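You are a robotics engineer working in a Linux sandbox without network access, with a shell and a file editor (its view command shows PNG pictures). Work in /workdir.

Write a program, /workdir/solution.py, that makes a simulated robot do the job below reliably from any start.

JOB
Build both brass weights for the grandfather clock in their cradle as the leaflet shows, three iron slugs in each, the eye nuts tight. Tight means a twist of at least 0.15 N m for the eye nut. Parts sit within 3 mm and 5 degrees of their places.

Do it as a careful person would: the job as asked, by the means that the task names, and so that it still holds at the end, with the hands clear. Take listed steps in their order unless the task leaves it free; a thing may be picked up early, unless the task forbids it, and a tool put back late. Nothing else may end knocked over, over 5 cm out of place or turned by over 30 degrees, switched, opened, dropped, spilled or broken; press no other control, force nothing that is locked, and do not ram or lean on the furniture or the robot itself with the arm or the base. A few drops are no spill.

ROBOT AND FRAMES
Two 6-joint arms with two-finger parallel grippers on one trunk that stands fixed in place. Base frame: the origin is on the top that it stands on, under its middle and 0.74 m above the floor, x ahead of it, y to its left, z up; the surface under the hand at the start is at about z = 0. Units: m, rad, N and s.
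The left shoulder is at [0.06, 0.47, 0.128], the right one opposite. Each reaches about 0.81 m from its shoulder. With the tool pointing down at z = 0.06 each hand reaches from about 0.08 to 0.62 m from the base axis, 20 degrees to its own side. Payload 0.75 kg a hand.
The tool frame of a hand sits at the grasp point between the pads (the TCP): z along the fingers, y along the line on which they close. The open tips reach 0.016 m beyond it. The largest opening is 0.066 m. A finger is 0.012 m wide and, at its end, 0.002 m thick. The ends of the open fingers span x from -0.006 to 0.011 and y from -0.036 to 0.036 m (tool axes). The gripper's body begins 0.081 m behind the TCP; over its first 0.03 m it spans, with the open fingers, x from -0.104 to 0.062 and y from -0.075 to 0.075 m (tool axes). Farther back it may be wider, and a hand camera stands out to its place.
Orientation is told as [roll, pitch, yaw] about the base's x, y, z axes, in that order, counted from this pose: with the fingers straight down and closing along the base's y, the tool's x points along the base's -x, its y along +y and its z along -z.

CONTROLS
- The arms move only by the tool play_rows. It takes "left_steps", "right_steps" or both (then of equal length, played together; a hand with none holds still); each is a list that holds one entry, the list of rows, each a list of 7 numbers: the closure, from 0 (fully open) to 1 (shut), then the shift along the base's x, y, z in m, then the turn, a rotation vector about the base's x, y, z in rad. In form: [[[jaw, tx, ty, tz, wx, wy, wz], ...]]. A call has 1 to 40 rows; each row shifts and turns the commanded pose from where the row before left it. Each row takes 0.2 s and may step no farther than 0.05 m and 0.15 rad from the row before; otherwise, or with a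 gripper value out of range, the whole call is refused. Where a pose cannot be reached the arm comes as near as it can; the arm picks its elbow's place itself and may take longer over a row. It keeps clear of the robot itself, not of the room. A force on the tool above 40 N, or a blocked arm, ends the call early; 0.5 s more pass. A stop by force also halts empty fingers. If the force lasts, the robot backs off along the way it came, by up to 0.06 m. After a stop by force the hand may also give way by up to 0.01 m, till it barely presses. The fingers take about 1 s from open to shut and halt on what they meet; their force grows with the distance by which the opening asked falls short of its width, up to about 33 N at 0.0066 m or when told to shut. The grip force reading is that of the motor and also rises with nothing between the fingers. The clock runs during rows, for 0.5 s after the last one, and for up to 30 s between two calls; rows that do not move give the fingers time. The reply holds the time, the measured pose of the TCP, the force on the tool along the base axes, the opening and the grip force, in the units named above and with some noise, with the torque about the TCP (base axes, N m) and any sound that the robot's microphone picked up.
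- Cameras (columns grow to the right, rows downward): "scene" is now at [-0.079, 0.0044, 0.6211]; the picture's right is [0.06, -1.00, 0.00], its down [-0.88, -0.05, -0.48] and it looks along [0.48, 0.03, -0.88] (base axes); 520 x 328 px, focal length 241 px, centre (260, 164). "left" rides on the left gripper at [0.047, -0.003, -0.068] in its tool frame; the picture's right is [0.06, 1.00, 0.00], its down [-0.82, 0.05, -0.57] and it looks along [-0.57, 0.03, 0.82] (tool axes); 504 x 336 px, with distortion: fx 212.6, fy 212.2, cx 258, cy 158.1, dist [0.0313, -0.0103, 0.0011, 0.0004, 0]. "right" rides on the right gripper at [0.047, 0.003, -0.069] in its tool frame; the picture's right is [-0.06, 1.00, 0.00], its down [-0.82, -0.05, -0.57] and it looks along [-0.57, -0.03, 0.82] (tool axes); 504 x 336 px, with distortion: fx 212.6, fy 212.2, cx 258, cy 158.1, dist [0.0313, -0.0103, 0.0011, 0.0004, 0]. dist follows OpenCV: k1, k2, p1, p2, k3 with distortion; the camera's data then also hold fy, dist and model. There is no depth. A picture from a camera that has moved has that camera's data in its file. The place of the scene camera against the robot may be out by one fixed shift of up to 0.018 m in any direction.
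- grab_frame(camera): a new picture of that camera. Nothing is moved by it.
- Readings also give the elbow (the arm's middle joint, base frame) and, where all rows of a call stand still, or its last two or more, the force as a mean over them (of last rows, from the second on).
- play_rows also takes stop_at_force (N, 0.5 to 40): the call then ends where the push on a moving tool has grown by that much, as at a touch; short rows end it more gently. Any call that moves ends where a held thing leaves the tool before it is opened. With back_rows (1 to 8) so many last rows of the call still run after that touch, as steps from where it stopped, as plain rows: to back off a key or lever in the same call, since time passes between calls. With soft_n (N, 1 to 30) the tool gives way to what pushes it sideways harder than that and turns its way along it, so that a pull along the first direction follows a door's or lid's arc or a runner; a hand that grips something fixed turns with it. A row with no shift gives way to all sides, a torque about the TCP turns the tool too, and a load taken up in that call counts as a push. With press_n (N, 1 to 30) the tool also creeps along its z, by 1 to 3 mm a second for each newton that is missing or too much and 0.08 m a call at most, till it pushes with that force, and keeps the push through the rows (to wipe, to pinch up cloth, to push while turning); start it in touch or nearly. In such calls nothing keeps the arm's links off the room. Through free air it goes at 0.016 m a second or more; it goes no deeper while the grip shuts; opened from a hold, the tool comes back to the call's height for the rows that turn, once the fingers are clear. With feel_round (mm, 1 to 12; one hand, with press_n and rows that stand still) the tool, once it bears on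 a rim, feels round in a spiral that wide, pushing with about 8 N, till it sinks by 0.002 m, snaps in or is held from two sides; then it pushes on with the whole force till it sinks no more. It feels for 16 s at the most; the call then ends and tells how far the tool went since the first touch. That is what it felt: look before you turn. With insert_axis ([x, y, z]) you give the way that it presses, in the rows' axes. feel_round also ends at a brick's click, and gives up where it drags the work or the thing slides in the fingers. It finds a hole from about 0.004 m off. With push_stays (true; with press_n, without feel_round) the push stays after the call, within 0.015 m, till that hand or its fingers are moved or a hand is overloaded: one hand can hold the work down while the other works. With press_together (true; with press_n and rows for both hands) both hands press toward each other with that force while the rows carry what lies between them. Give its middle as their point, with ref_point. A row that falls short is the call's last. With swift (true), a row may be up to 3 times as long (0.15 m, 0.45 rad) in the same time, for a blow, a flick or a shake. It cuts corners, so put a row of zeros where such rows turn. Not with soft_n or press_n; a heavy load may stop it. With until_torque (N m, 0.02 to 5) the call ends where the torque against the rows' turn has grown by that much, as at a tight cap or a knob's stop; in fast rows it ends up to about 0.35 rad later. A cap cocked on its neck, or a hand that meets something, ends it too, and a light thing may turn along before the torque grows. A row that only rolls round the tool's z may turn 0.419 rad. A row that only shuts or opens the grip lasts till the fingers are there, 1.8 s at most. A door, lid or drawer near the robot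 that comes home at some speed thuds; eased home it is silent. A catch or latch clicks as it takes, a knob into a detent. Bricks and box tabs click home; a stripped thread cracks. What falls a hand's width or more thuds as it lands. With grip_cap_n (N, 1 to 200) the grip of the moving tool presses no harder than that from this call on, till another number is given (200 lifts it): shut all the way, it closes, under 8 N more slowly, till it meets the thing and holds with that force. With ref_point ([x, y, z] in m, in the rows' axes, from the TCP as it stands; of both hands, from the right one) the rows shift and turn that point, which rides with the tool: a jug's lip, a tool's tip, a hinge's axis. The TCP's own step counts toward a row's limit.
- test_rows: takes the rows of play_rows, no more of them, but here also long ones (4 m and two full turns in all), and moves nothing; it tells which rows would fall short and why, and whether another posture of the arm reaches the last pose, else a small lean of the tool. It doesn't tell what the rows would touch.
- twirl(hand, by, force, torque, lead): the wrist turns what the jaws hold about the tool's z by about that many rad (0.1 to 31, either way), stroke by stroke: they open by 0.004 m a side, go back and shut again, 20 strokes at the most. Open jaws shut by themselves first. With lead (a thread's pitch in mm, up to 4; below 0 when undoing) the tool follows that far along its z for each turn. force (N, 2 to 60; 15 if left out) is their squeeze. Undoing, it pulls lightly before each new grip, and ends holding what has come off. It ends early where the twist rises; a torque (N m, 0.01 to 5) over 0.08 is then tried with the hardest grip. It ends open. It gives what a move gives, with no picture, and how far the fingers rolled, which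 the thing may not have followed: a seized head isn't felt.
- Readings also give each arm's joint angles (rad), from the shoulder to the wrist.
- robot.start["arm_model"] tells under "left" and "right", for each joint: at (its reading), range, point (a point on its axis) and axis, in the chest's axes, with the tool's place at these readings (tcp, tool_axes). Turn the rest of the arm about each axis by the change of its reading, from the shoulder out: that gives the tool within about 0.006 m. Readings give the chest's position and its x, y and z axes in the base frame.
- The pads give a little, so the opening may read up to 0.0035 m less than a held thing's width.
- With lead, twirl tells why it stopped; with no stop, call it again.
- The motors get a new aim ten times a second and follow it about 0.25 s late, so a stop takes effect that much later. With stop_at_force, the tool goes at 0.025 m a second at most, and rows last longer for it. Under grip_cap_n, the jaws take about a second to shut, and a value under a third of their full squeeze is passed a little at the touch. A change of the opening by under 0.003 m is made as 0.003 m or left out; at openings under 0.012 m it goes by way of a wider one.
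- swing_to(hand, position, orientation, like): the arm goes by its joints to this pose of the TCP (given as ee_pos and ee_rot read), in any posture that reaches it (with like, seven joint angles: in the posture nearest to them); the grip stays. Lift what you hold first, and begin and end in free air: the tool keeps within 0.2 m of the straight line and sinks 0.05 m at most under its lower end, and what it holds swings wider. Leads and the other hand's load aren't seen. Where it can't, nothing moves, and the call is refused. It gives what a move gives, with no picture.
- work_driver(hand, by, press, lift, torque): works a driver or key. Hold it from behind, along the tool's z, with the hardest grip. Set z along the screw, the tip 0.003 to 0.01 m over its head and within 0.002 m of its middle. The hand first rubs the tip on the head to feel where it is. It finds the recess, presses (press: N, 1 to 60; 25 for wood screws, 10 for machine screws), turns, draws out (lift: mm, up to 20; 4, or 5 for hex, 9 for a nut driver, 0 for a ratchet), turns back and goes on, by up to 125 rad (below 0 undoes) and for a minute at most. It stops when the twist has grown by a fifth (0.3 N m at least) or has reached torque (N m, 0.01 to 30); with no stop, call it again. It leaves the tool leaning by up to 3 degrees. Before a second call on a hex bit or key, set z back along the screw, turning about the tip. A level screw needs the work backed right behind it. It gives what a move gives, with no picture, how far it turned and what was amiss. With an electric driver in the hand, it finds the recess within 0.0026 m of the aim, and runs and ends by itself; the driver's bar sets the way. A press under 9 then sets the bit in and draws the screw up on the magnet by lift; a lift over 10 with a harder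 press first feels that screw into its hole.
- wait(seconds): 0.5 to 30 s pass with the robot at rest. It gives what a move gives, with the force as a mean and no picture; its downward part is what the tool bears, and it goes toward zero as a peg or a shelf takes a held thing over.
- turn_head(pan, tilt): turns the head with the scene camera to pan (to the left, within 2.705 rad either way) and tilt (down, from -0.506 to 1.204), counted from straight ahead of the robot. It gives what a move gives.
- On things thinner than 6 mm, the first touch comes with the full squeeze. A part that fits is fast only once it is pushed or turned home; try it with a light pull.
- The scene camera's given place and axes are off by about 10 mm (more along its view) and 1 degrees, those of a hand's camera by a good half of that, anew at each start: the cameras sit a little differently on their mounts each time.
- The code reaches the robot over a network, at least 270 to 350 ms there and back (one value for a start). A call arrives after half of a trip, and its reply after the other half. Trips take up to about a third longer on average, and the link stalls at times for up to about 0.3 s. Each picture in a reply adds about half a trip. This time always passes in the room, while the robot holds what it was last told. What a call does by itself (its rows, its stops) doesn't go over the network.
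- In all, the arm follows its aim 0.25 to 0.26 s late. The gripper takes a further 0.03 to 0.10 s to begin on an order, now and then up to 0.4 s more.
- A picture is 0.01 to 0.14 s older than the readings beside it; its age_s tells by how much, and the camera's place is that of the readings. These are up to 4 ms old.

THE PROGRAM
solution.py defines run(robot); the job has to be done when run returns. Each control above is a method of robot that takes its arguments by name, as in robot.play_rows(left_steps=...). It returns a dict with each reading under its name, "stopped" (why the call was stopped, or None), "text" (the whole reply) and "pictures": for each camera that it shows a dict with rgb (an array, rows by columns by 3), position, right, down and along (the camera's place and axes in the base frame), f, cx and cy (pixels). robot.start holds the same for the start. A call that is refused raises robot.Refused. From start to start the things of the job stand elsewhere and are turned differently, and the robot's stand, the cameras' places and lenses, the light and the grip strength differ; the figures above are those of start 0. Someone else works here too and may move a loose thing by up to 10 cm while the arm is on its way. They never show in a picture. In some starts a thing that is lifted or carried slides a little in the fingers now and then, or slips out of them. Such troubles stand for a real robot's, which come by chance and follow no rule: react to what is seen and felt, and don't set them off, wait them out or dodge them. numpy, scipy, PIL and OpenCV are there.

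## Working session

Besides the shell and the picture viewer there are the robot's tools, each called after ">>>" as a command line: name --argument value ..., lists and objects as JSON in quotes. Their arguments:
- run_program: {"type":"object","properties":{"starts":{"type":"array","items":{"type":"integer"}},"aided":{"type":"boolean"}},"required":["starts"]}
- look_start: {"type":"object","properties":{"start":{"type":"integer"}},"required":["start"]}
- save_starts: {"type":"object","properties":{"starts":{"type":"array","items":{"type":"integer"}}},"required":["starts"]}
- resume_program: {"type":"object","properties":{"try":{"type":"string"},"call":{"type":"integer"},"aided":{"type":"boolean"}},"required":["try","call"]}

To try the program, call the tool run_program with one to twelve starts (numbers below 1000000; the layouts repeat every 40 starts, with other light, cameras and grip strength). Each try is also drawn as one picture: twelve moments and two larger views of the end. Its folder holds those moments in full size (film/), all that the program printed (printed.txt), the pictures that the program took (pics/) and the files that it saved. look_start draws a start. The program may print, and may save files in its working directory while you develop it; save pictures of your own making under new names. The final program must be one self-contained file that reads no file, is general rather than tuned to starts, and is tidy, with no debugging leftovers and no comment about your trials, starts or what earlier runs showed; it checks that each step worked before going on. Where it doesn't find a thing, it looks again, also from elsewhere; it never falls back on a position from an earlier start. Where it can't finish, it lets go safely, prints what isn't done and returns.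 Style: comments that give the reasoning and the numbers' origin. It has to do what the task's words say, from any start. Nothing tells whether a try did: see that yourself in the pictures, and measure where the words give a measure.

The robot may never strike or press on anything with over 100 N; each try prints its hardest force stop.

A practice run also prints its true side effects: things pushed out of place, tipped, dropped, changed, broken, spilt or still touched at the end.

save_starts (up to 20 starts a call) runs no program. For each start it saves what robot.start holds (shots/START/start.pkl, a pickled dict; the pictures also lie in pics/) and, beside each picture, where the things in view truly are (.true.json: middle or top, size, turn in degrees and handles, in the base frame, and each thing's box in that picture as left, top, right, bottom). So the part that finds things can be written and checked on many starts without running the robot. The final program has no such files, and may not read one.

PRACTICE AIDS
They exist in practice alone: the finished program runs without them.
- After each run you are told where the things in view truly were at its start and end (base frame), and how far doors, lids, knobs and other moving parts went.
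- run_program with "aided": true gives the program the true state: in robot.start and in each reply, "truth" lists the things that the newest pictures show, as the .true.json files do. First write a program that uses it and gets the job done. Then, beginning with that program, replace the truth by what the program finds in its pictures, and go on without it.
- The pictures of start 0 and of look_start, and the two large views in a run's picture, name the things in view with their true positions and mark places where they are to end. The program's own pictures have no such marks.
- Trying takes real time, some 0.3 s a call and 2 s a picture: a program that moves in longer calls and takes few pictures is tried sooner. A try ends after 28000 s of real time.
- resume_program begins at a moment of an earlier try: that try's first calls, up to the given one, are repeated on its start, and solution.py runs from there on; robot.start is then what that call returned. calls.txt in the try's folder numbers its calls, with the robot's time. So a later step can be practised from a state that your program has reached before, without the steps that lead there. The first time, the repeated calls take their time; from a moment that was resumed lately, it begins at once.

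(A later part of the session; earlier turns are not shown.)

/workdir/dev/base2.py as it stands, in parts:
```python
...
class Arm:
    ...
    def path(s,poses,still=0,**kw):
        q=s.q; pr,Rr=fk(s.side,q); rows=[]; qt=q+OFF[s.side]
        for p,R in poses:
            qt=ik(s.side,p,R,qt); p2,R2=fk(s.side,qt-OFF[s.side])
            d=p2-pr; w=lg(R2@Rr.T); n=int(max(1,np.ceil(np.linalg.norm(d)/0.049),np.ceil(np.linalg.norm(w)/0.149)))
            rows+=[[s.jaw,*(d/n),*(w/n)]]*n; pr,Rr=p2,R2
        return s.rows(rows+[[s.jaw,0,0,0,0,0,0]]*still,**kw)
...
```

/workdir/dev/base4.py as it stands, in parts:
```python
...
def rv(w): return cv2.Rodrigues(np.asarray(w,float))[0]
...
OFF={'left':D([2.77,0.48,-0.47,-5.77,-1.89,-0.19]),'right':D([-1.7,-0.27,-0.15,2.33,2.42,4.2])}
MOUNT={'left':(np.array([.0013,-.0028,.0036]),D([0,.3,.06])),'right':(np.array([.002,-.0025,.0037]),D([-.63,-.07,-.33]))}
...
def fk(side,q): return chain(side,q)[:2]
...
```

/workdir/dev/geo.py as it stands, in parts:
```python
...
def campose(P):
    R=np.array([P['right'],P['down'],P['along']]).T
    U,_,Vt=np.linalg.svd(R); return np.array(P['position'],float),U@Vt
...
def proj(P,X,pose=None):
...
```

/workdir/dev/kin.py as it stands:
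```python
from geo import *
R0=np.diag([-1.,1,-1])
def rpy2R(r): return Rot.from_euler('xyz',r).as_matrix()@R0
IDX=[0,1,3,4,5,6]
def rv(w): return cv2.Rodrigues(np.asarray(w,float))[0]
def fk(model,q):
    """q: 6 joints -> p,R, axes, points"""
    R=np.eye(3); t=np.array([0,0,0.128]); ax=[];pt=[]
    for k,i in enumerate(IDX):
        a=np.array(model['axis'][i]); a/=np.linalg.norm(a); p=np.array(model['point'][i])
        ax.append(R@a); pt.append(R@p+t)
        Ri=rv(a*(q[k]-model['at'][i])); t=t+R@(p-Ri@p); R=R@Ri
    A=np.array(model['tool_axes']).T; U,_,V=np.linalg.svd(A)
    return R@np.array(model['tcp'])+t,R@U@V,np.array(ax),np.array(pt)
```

View /workdir/pics/s1.png

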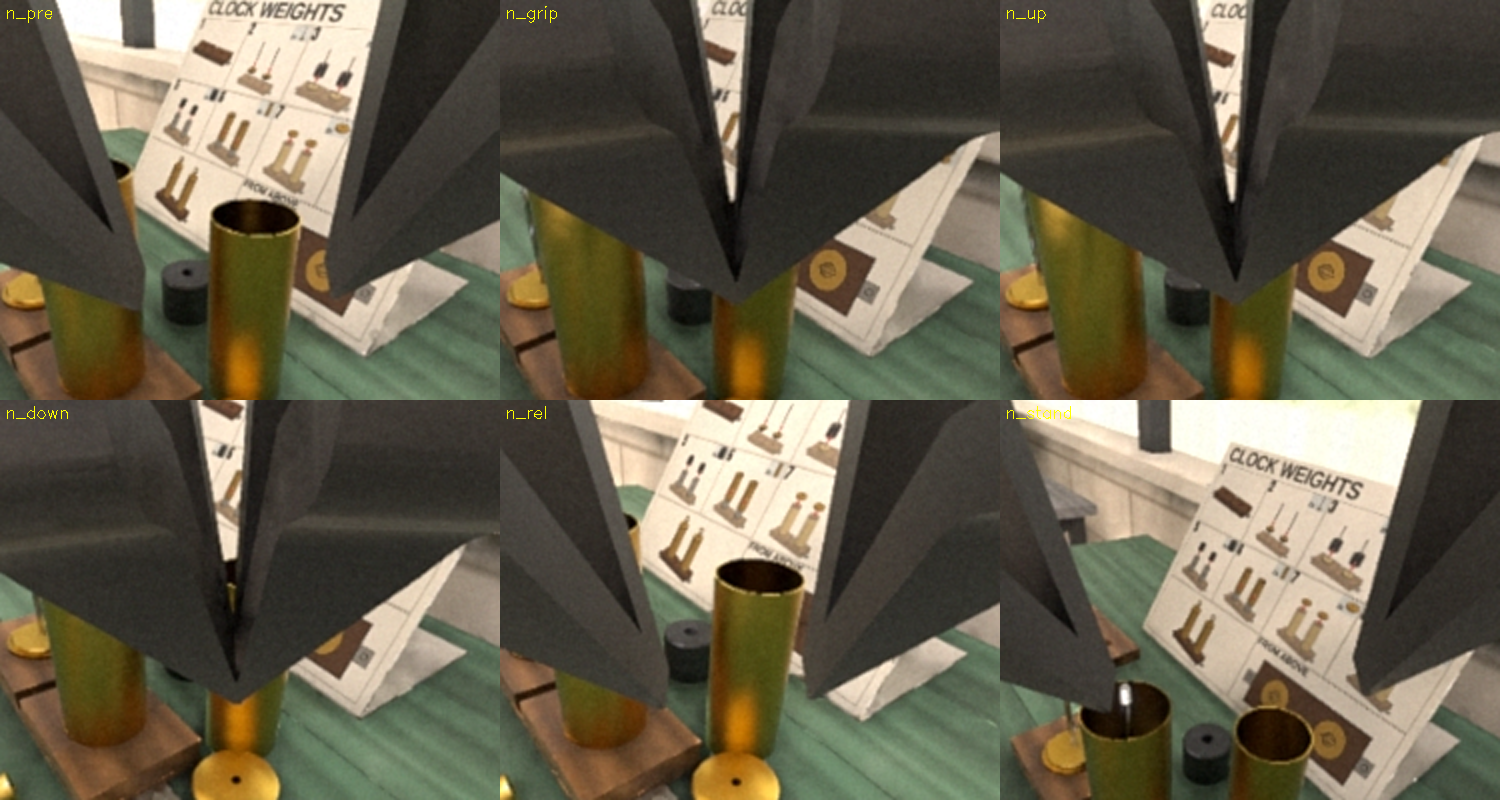

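```bash
cd /workdir; cat > dev/an7.py <<'E'
exec(open('dev/base4.py').read())
import sys; sys.path.insert(0,'dev')
from geo import proj,campose
def pose(l):
    cam=l[1];P=l[2];q=np.array(l[3][cam+'_joint angles'])[IDX]
    p,R=fk(cam,q); t,Rc=campose(P); mt=R.T@(t-p); mR=R.T@Rc
    p2,R2=fk(cam,q+OFF[cam]); return p2+R2@(mt+MOUNT[cam][0]),R2@rv(MOUNT[cam][1])@mR
L={l[0]:l for l in pickle.load(open('runs/005_start0/log.pkl','rb'))}
ql=np.array(L['own_shut'][3]['left_joint angles'])[IDX]+OFF['left']
p,R=fk('left',ql); ims=[]
for n in ('g_side','g_front'):
    l=L[n]; q=np.array(l[3]['left_joint angles'])[IDX]+OFF['left']; p,R=fk('left',q); ps=pose(l); print(R.T@(ps[0]-p))
    m=np.clip(cv2.resize(l[2]['rgb'][:,:,::-1],None,fx=4,fy=4,interpolation=cv2.INTER_CUBIC)/255.,0,1)**0.55*255; m=m.astype(np.uint8)
    ax=0 if abs((R.T@(ps[0]-p))[1])>abs((R.T@(ps[0]-p))[0]) else 1
    for a in np.arange(-120,121,20):
        for z in np.arange(-220,21,20):
            X=np.zeros(3); X[ax]=a/1000; X[2]=z/1000; uv=proj(l[2],p+R@X,ps)[0]
            if np.isfinite(uv).all(): cv2.circle(m,tuple(np.int32((uv+.5)*4)),4 if (a==0 or z==0 or z==-100) else 2,(0,0,255) if a>=0 else (255,0,0),-1)
    ims.append(m[::-1,::-1][0:1100,500:1500])
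cv2.imwrite('pics/s1.png',np.hstack(ims))
E
python3 dev/an7.py
```

```text
[-0.0062 -0.3156 -0.061 ]
[-0.0071 -0.3139 -0.0619]
```

View /workdir/pics/s1.png

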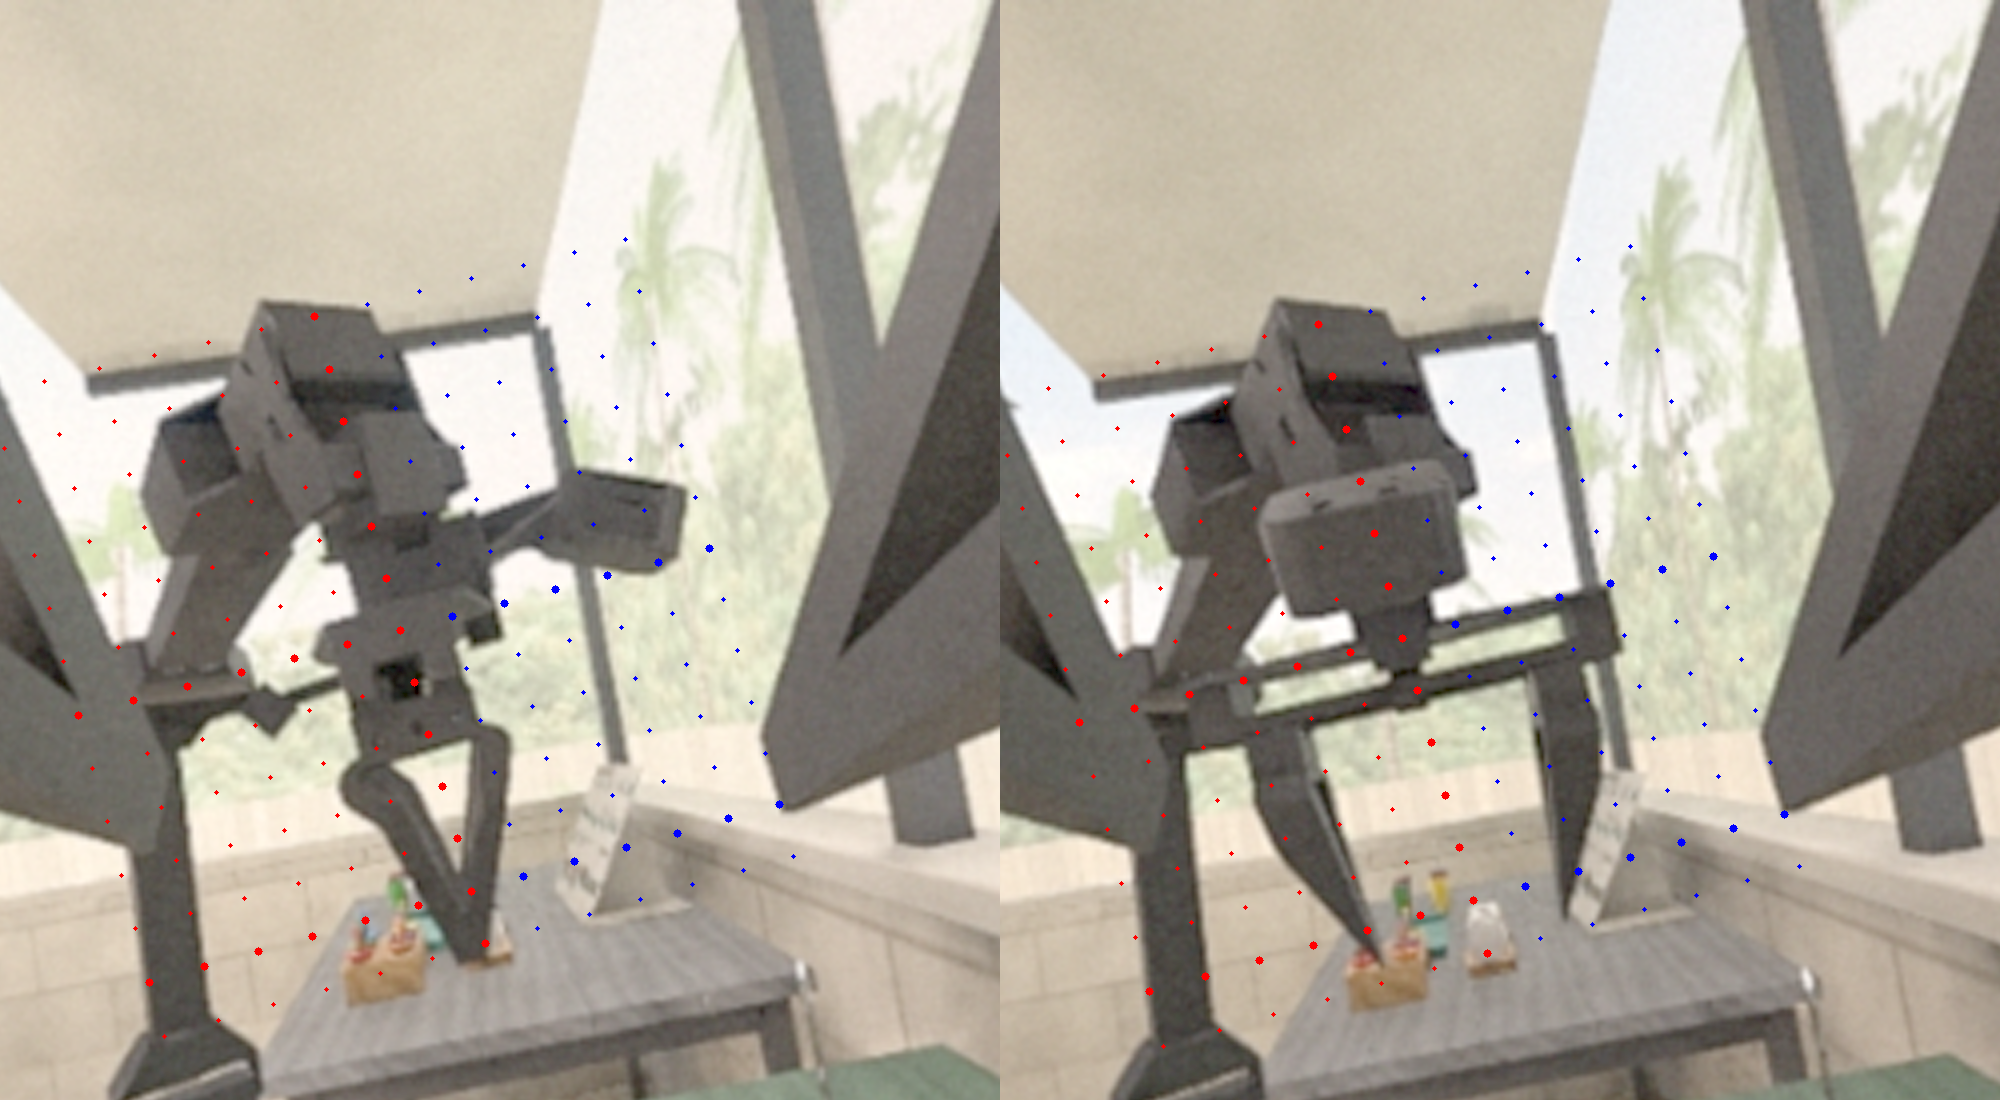

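```bash
cd /workdir && ls && ls dev && cat dev/base4.py
```

```text
dev
pics
runs
shots
solution.py
start0
tools_truth.py
an1.pkl
an1.py
an2.py
an3.py
an4.py
an5.py
an6.py
an7.py
base0.py
base1.py
base2.py
base3.py
base4.py
fit.py
geo.py
kin.py
sheet.py
import numpy as np, pickle, json, cv2
from scipy.spatial.transform import Rotation as Rot
np.set_printoptions(precision=4,suppress=True,linewidth=220)
R0=np.diag([-1.,1,-1]); IDX=[0,1,3,4,5,6]; D=np.radians; UP=np.array([0,0,1.])
def rv(w): return cv2.Rodrigues(np.asarray(w,float))[0]
def lg(R): return Rot.from_matrix(R).as_rotvec()
def rpy2R(r): return Rot.from_euler('xyz',r).as_matrix()@R0
def Rz(a): return rv([0,0,a])
def Ry(a): return rv([0,a,0])
def tool(az,tilt=0.,roll=0.): return Rz(az)@Ry(-tilt)@R0@Rz(roll)
SH={'left':np.array([0.06,0.47,0.128]),'right':np.array([0.06,-0.47,0.128])}
OFF={'left':D([2.77,0.48,-0.47,-5.77,-1.89,-0.19]),'right':D([-1.7,-0.27,-0.15,2.33,2.42,4.2])}
MOUNT={'left':(np.array([.0013,-.0028,.0036]),D([0,.3,.06])),'right':(np.array([.002,-.0025,.0037]),D([-.63,-.07,-.33]))}
def chain(side,q):
    s=-1 if side=='left' else 1
    axes=[(0,0,s),(0,1,0),(0,1,0),(0,0,s),(0,1,0),(0,0,s)]
    offs=[(0,0,0),(0.05955,0,0.3),(0,0,0.3),(0,0,0),(0,0,0),(0,0,0.1998)]
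    R=np.eye(3); p=SH[side].copy(); A=[];Pp=[]
    for a,o,x in zip(axes,offs,q):
        A.append(R@a); Pp.append(p.copy()); R=R@rv(np.array(a)*x); p=p+R@o
    return p,R,np.array(A),np.array(Pp)
def fk(side,q): return chain(side,q)[:2]
def jac(side,q):
    p,R,A,Pp=chain(side,q); return np.vstack([np.cross(A,p-Pp).T,A.T])
def ik(side,p,R,like):
    s=-1 if side=='left' else 1
    w=p-R[:,2]*0.1998-SH[side]; az=np.arctan2(w[1],w[0]); r=np.hypot(w[0],w[1]); d=np.hypot(r,w[2]); L=np.hypot(0.05955,0.3)
    assert d<L+0.3,('reach',p,d)
    e=np.arctan2(r,w[2]); up=e-np.arccos((L*L+d*d-0.09)/(2*L*d)); fo=e+np.arccos((0.09+d*d-L*L)/(0.6*d))
    q2=up-np.arctan2(0.05955,0.3); M=(Rz(az)@Ry(fo)).T@R
    c=[]
    for f in (1,-1):
        b=f*np.arccos(np.clip(M[2,2],-1,1)); a=np.arctan2(f*M[1,2],f*M[0,2]); g=np.arctan2(f*M[2,1],-f*M[2,0])
        c.append(np.array([s*az,q2,fo-q2,s*a,b,s*g]))
    return min(c,key=lambda q:np.abs(q-like).sum())
LOG=[];MLOG=[]
KP=np.array([43,265,227,10,37,10.]); H=np.array([3,6,4,1,1,1])*1e-3
class Arm:
    def __init__(s,robot,side,jaw=None,load=0.):
        s.r=robot; s.side=side; Arm.last=robot.start; s.quiet=False; s.load=load; s.borne=load
        s.jaw=jaw if jaw is not None else (0. if robot.start[side+'_opening']>0.064 else 1.)
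        s.off=OFF[side]; s.band=np.zeros(6); s.push=np.zeros(3); s.pushed=np.zeros(3); s.sum=np.zeros(6)
    @property
    def qr(s): return ik(s.side,np.array(s.last[s.side+'_ee_pos']),rpy2R(s.last[s.side+'_ee_rot']),np.array(s.last[s.side+'_joint angles'])[IDX])
    @property
    def q(s): return s.qr+s.off
    @property
    def p(s): return fk(s.side,s.q)[0]
    @property
    def R(s): return fk(s.side,s.q)[1]
    @property
    def F(s): return np.array(s.last[s.side+'_ft_force'])
    def az(s,p): d=np.array(p)[:2]-SH[s.side][:2]; return np.arctan2(d[1],d[0])
    def send(s,c0,cs,still=0,**kw):
        rows=[]; pr,Rr=fk(s.side,c0)
        for c in cs:
            p2,R2=fk(s.side,c); d=p2-pr; w=lg(R2@Rr.T); n=int(max(1,np.ceil(np.linalg.norm(d)/0.049),np.ceil(np.linalg.norm(w)/0.149)))
            rows+=[[float(x) for x in (s.jaw,*(d/n),*(w/n))]]*n; pr,Rr=p2,R2
        if cs: s.sum=s.sum+cs[-1]-c0
        rows+=[[s.jaw,0,0,0,0,0,0]]*still
        for i in range(0,len(rows),40):
            Arm.last=s.r.play_rows(**{s.side+'_steps':[rows[i:i+40]]},**kw)
            if s.last['stopped']: break
        s.note('')
        return s.last
    def note(s,tag):
        l=s.last;k=s.side
        MLOG.append((k,tag,s.sum.copy(),s.qr,np.r_[l[k+'_ft_force'],l[k+'_wrist_torque']],s.load,l['clock']))
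        if s.quiet and not l['stopped']: return
        extra=[x for x in l['text'].split('\n') if not x.startswith(('clock','left_','right_','chest','head','left joints','right joints'))]
        print(tag,k[0],l['clock'],'p',(s.p*1000).round(1),'z',s.R[:,2].round(3),'F',l[k+'_ft_force'],'T',l[k+'_wrist_torque'],'o',l[k+'_opening'],l[k+'_gripper_force'],l['stopped'] or '',extra or '')
    def lead(s,q,load,push): return jac(s.side,q)[:3].T@(UP*load+push)/KP+H*s.band
    def joints(s,qs,still=0,start=None,**kw):
        prev=s.q if start is None else start; cs=[]; c0=prev-s.off+s.lead(prev,s.borne,s.pushed)
        for q in qs:
            d=q-prev; prev=q
            s.band=s.band+(np.sign(d)-s.band)*np.minimum(1,np.abs(d)/0.012)
            cs.append(q-s.off+s.lead(q,s.load,s.push))
        s.borne,s.pushed=s.load,np.array(s.push,float)
        s.send(c0,cs,still,**kw)
    def go(s,p,R=None,step=0.03,rstep=0.1,**kw):
        p0,Ra=s.p,s.R
        if R is None or np.linalg.norm(lg(R@Ra.T))<0.008: R=Ra
        d=np.array(p,float)-p0; w=lg(R@Ra.T)
        n=int(max(1,np.ceil(np.linalg.norm(d)/step),np.ceil(np.linalg.norm(w)/rstep)))
        q=s.q; qs=[]
        for t in np.arange(1,n+1)/n: q=ik(s.side,p0+d*t,rv(w*t)@Ra,q); qs.append(q)
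        kw.setdefault('still',1)
        s.joints(qs,**kw)
    def by(s,d,**kw): s.go(s.p+d,**kw)
    def swing(s,p,R,like=None,**kw):
        q0=s.q; q1=ik(s.side,np.array(p,float),R,q0 if like is None else like); n=int(np.ceil(np.abs(q1-q0).max()/0.09))+1
        kw.setdefault('still',2)
        s.joints([q0+(q1-q0)*t for t in np.arange(1,n+1)/n],**kw)
    def fine(s,p,R,tol=0.0009,n=8):
        E=[]; qq=s.quiet; s.quiet=True
        for i in range(n+1):
            E.append(np.linalg.norm(s.p-p))
            if i==n or E[-1]<tol and np.linalg.norm(lg(R@s.R.T))<0.012: break
            s.go(p,R)
        s.quiet=qq
        print('  fine',(np.array(E)*1000).round(1),np.degrees(lg(s.R@R.T)).round(2))
    def sink(s,P,R,step=0.003,free=None,maxlag=0.006):
        "down to P; lateral feedback while above z=free; ends at a stall"
        lag=0; out=[]; qq=s.quiet; s.quiet=True
        for i in range(60):
            p=s.p
            if p[2]<P[2]+0.0005: break
            dz=min(step,p[2]-P[2]+0.0003)
            xy=P[:2] if free is None or p[2]>free else p[:2]
            s.go(np.r_[xy,p[2]-dz],R if free is None or p[2]>free else None)
            got=p[2]-s.p[2]; lag=max(0,lag+dz-got) if got<0.6*dz else 0
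            out.append('%.1f,%.1f,%.1f|%.1f'%(*((s.p-P)*1000),s.F[2]))
            if lag>maxlag: break
        s.quiet=qq; print('  sink',' '.join(out)); return s.p[2]-P[2]
    def grip(s,j,n=1,**kw):
        s.jaw=j; return s.send(s.qr,[],n,**kw)
    def pic(s,name,cam=None):
        cam=cam or s.side
        g=s.r.grab_frame(camera=cam); P=g['pictures'][cam]
        LOG.append((name,cam,P,{k:v for k,v in s.last.items() if k not in('pictures','text','truth')},g.get('truth')))
        cv2.imwrite(name+'.png',P['rgb'][:,:,::-1]); s.seen=g.get('truth')
        return P
    def view(s,X,az,elev,dist):
        R=tool(az,D(55)-elev); a=R@[-0.574,0,0.818]
        return np.array(X)-a*dist-R@[0.047,0,-0.068],R
    def show(s,name,near):
        T=[t for t in (s.seen or []) if t['name']==name]
        if T:
            t=min(T,key=lambda t:np.linalg.norm(np.array(t['centre'])-near)); print('   TRUTH',name,t['centre'],'yaw',t['yaw'],'tilt',t['tilt'],t['foot_top_z']); return t
def run(robot):
    try: main(robot)
    finally: pickle.dump(LOG,open('log.pkl','wb')); pickle.dump(MLOG,open('mlog.pkl','wb'))
SEAT={'L':np.array([0.280,0.04,0.024]),'R':np.array([0.28,-0.08,0.024])}

def hv(az): return np.r_[np.cos(az),np.sin(az),0]
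def pick(A,xy,h,az,t,load,top=0.25,jaw=1,**kw):
    R=tool(az,t); P=np.r_[xy,h]
    A.swing(np.r_[xy,top],R); A.go(P+UP*0.05,R); A.go(P+UP*0.015,R); A.sink(P,R); A.fine(P,R)
    A.grip(jaw,**kw); A.load=load; A.go(P+UP*0.03,R); print('lift',(A.p-P)*1000,A.last[A.side+'_opening'],A.F); A.go(np.r_[xy,top],R)
def align(A,O,name,P,R,S,tag):
    A.go(P+UP*0.035,R); A.go(P+UP*0.02,R); A.sink(P+UP*0.008,R)
    O.pic(tag+'_obs'); t=O.show(name,A.p-UP*0.02); A.pic(tag+'_own'); d=np.array(t['centre'])-A.p; print('  in hand',d*1000)
    P[:2]=S[:2]-d[:2]; A.fine(P+UP*0.004,R); return d
```

```bash
cd /workdir && cat tools_truth.py dev/geo.py dev/fit.py dev/sheet.py; cat dev/an2.py
```

```text
import json, pickle, numpy as np
def things(s):
    out=[]
    for c in ('scene','left','right'):
        t=json.load(open(f'/workdir/shots/{s}/pics/000_{c}.true.json'))
        for th in t['things']:
            if not any(o['name']==th['name'] and np.allclose(o['centre'],th['centre'],atol=2e-3) for o in out): out.append(th)
    return out
import numpy as np, cv2, pickle
from scipy.spatial.transform import Rotation as Rot
np.set_printoptions(precision=4,suppress=True,linewidth=200)
def campose(P):
    R=np.array([P['right'],P['down'],P['along']]).T
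    U,_,Vt=np.linalg.svd(R); return np.array(P['position'],float),U@Vt
def intr(P):
    K=np.array([[P['f'],0,P['cx']],[0,P.get('fy',P['f']),P['cy']],[0,0,1.]])
    return K,np.array(P.get('dist',np.zeros(5)),float)
def proj(P,X,pose=None):
    t,R=pose or campose(P); K,d=intr(P)
    c=(np.atleast_2d(X)-t)@R
    x=c[:,0]/c[:,2]; y=c[:,1]/c[:,2]; r2=x*x+y*y
    k=1+d[0]*r2+d[1]*r2*r2+d[4]*r2**3
    xd=x*k+2*d[2]*x*y+d[3]*(r2+2*x*x); yd=y*k+d[2]*(r2+2*y*y)+2*d[3]*x*y
    uv=np.c_[K[0,0]*xd+K[0,2],K[1,1]*yd+K[1,2]]
    uv[(c[:,2]<0.01)|(r2>2.6)]=np.nan
    return uv
def circ(c,r,z,n=48):
    a=np.arange(n)*2*np.pi/n
    return np.c_[c[0]+r*np.cos(a),c[1]+r*np.sin(a),np.full(n,z)]
PROF={'iron slug':[(0.0243,0),(0.0243,0.042)],'brass shell':[(0.028,0),(0.028,0.138)],'brass top':[(0.0285,0.004),(0.0285,0.010)],'weight spindle':[(0.0285,0.014),(0.0285,0.019)]}
def draw(P,things,pose=None,s=2):
    m=cv2.resize(P['rgb'][:,:,::-1],None,fx=s,fy=s,interpolation=cv2.INTER_CUBIC)
    for t in things:
        for r,z in PROF.get(t['name'],[]):
            uv=proj(P,circ(t['centre'],r,z),pose)
            if np.isfinite(uv).all(): cv2.polylines(m,[np.int32(((uv+.5)*s-.5)*16)],True,(255,0,255),1,cv2.LINE_AA,4)
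    return m
from kin import *
from scipy.optimize import least_squares
SH={'left':np.array([0.06,0.47,0.128]),'right':np.array([0.06,-0.47,0.128])}
def fk2(side,q):
    s=-1 if side=='left' else 1
    axes=[(0,0,s),(0,1,0),(0,1,0),(0,0,s),(0,1,0),(0,0,s)]
    offs=[(0,0,0),(0.05955,0,0.3),(0,0,0.3),(0,0,0),(0,0,0),(0,0,0.1998)]
    R=np.eye(3); p=SH[side].copy(); A=[];Pp=[]
    for a,o,x in zip(axes,offs,q):
        A.append(R@a); Pp.append(p.copy()); R=R@rv(np.array(a)*x); p=p+R@o
    return p,R,np.array(A),np.array(Pp)
def chroma(rgb,s=0.8):
    f=cv2.GaussianBlur(rgb.astype(np.float32),(0,0),s)+4
    a=np.log(f[...,1]/f[...,0]); b=np.log(f[...,1]/f[...,2])
    m=(a>0.08)&(a+b>0.3)&(b<0.6)&(f[...,1]>35)
    if m.mean()>0.02: a0,b0=np.median(a[m]),np.median(b[m])
    else: a0,b0=0.2,0.25
    return a-a0,b-b0,f[...,1]/ (np.median(f[...,1][m]) if m.mean()>0.02 else 128)
def samp(img,uv):
    return cv2.remap(img,uv[...,0].astype(np.float32),uv[...,1].astype(np.float32),cv2.INTER_CUBIC,borderMode=cv2.BORDER_REPLICATE)
def hull(P,pose,X):
    uv=proj(P,X,pose)
    if not np.isfinite(uv).all(): return None
    idx=cv2.convexHull(uv.astype(np.float32),returnPoints=False)[:,0]
    pts=[];ns=[]
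    c=uv[idx].mean(0)
    for i,j in zip(idx,np.roll(idx,-1)):
        d=uv[j]-uv[i]; L=np.hypot(*d)
        if L<1e-3: continue
        n=np.array([d[1],-d[0]])/L
        if n@(uv[i]-c)<0:n=-n
        k=max(1,int(L/3))
        for t in (np.arange(k)+.5)/k: pts.append(X[i]+(X[j]-X[i])*t); ns.append(n)
    return np.array(pts),np.array(ns)
def find_edges(img,tab,uv,n,reach):
    s=np.arange(-reach-3,reach+3.01,0.5)
    g=uv[:,None]+n[:,None]*s[None,:,None]
    tg=np.c_[-n[:,1],n[:,0]][:,None]
    v=(samp(img,g)+samp(img,g+tg)+samp(img,g-tg))/3; t=samp(tab,g)
    d=np.linalg.norm(v[:,2:]-v[:,:-2],axis=2)[:,5:-5]
    # table outside, not inside
    sc=d*np.clip(t[:,12:],0,1)*np.clip(1-t[:,:-12],0,1)
    k=np.clip(sc.argmax(1),1,sc.shape[1]-2); r=np.arange(len(k))
    for _ in range(2): k=np.clip(k+(d[r,k+1]>d[r,k])*1-(d[r,k-1]>d[r,k])*1,1,sc.shape[1]-2)
    a,b,c=d[r,k-1],d[r,k],d[r,k+1]
    off=s[6:-6][k]+0.5*np.clip((a-c)/(2*(a-2*b+c)-1e-6),-1,1)
    ok=(sc[r,k]>5)&(uv[:,0]>4)&(uv[:,0]<499)&(uv[:,1]>4)&(uv[:,1]<331)
    return off,ok
import sys, cv2, numpy as np
def sheet(files,out,cols=2,scale=2,rot=False,crop=None):
    ims=[]
    for f in files:
        m=cv2.imread(f)
        if crop: m=m[crop[1]:crop[3],crop[0]:crop[2]]
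        if rot: m=m[::-1,::-1]
        m=cv2.resize(m,None,fx=scale,fy=scale,interpolation=cv2.INTER_CUBIC)
        cv2.putText(m,f.split('/')[-1][:-4],(5,18),0,0.55,(0,255,255),1)
        ims.append(m)
    h=max(m.shape[0] for m in ims); w=max(m.shape[1] for m in ims)
    R=(len(ims)+cols-1)//cols
    W=np.zeros((R*h,cols*w,3),np.uint8)
    for i,m in enumerate(ims): W[(i//cols)*h:(i//cols)*h+m.shape[0],(i%cols)*w:(i%cols)*w+m.shape[1]]=m
    cv2.imwrite(out,W)
if __name__=='__main__':
    import argparse
    a=argparse.ArgumentParser(); a.add_argument('out'); a.add_argument('dir'); a.add_argument('names',nargs='+'); a.add_argument('-c',type=int,default=2); a.add_argument('-s',type=float,default=1.5); a.add_argument('-r',action='store_true'); a.add_argument('--crop',type=int,nargs=4)
    a=a.parse_args(); sheet([f'{a.dir}/{n}.png' for n in a.names],a.out,a.c,a.s,a.r,a.crop)
import sys; sys.path.insert(0,'dev')
from fit import *
res=pickle.load(open('dev/an1.pkl','rb'))
def grav(side,q):
    p,R,A,Pp=fk2(side,q)
    ms=[(0.8,(Pp[1]+Pp[2])/2,1),(0.75,(Pp[2]+Pp[4])/2,2),(0.75,Pp[4]+(p-Pp[4])*0.42-R[:,0]*0.012,5)]
    return np.array([sum(A[j]@np.cross(c-Pp[j],[0,0,-9.81*m]) for m,c,k in ms if k>=j) for j in range(6)])
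for st in (0,13,29):
    T=res[st,'left'][2]; C=np.array([t['centre'] for t in T]); kind=np.array([{'iron slug':0,'brass shell':1,'brass top':2}.get(t['name'],3) for t in T])
    n=len(T)
    for mode in ('none','flex','flex+lens'):
        sig=np.r_[[0.03]*6,[0.006]*3,[0.01]*3,[0.005 if mode!='none' else 1e-7]*6,[2 if 'lens' in mode else 1e-5]*3]
        m=len(sig); S=np.r_[sig,sig,[0.0003]*(2*n),[0.002]*7]
        x0=np.r_[res[st,'left'][0],np.zeros(m-12),res[st,'right'][0],np.zeros(m-12),np.zeros(2*n+7)]
        VV=[(k,side,v,grav(side,v['q'])) for k,side in enumerate(('left','right')) for v in res[st,side][1] if len(set(v['e'][3]))>=4]
        pre={}
        for k,side,v,g in VV:
            p,R,_,_=fk2(side,v['q']); t,Rc=campose(v['P']); pre[id(v)]=(R.T@(t-p),R.T@Rc)
        def rr(x,k,side,v,g,y=np.zeros(6)):
            a=x[k*m:k*m+m]; dC=x[2*m:2*m+2*n].reshape(n,2); D=x[-7:]
            mt,mR=pre[id(v)]; p2,R2,_,_=fk2(side,v['q']+a[:6]+a[12:18]*g+y)
            X,N,U,I=v['e']; X=X.copy(); rad=X[:,:2]-C[I,:2]; rad/=np.linalg.norm(rad,axis=1)[:,None]
            X[:,:2]+=dC[I]+rad*D[kind[I]][:,None]
            X[:,2]+=np.where(kind[I]==2,np.where(X[:,2]<0.007,D[3],D[4]),0)+np.where(kind[I]==0,np.where(X[:,2]<0.02,D[5],D[6]),0)
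            P=dict(v['P']); P['f']+=a[18]; P['fy']+=a[18]; P['cx']+=a[19]; P['cy']+=a[20]
            return np.nan_to_num(((proj(P,X,(p2+R2@(mt+a[6:9]),R2@rv(a[9:12])@mR))-U)*N).sum(1))
        f=lambda x:np.r_[np.concatenate([rr(x,*w) for w in VV]),x/S*0.4]
        r=least_squares(f,x0,loss='cauchy',x_scale=S,f_scale=0.7,max_nfev=12); x=r.x
        print(st,mode,'med',np.median(abs(r.fun)).round(3),'dims',(x[-7:]*1000).round(2))
        for k in (0,1):
            a=x[k*m:k*m+m]; print('   ',np.degrees(a[:6]).round(2),(a[6:9]*1000).round(1),np.degrees(a[9:12]).round(2),'flex mrad/Nm',(a[12:18]*1000).round(1),a[18:].round(2))
        if mode=='flex':
          for w in VV[:16]:
            r=least_squares(lambda y:np.r_[rr(x,*w,y),y/0.003*0.5],np.zeros(6),loss='cauchy',f_scale=0.7,x_scale=0.003)
            if st==13: print('      ',w[2]['name'],np.degrees(r.x).round(2),np.median(abs(r.fun)).round(2),w[3].round(2))
```

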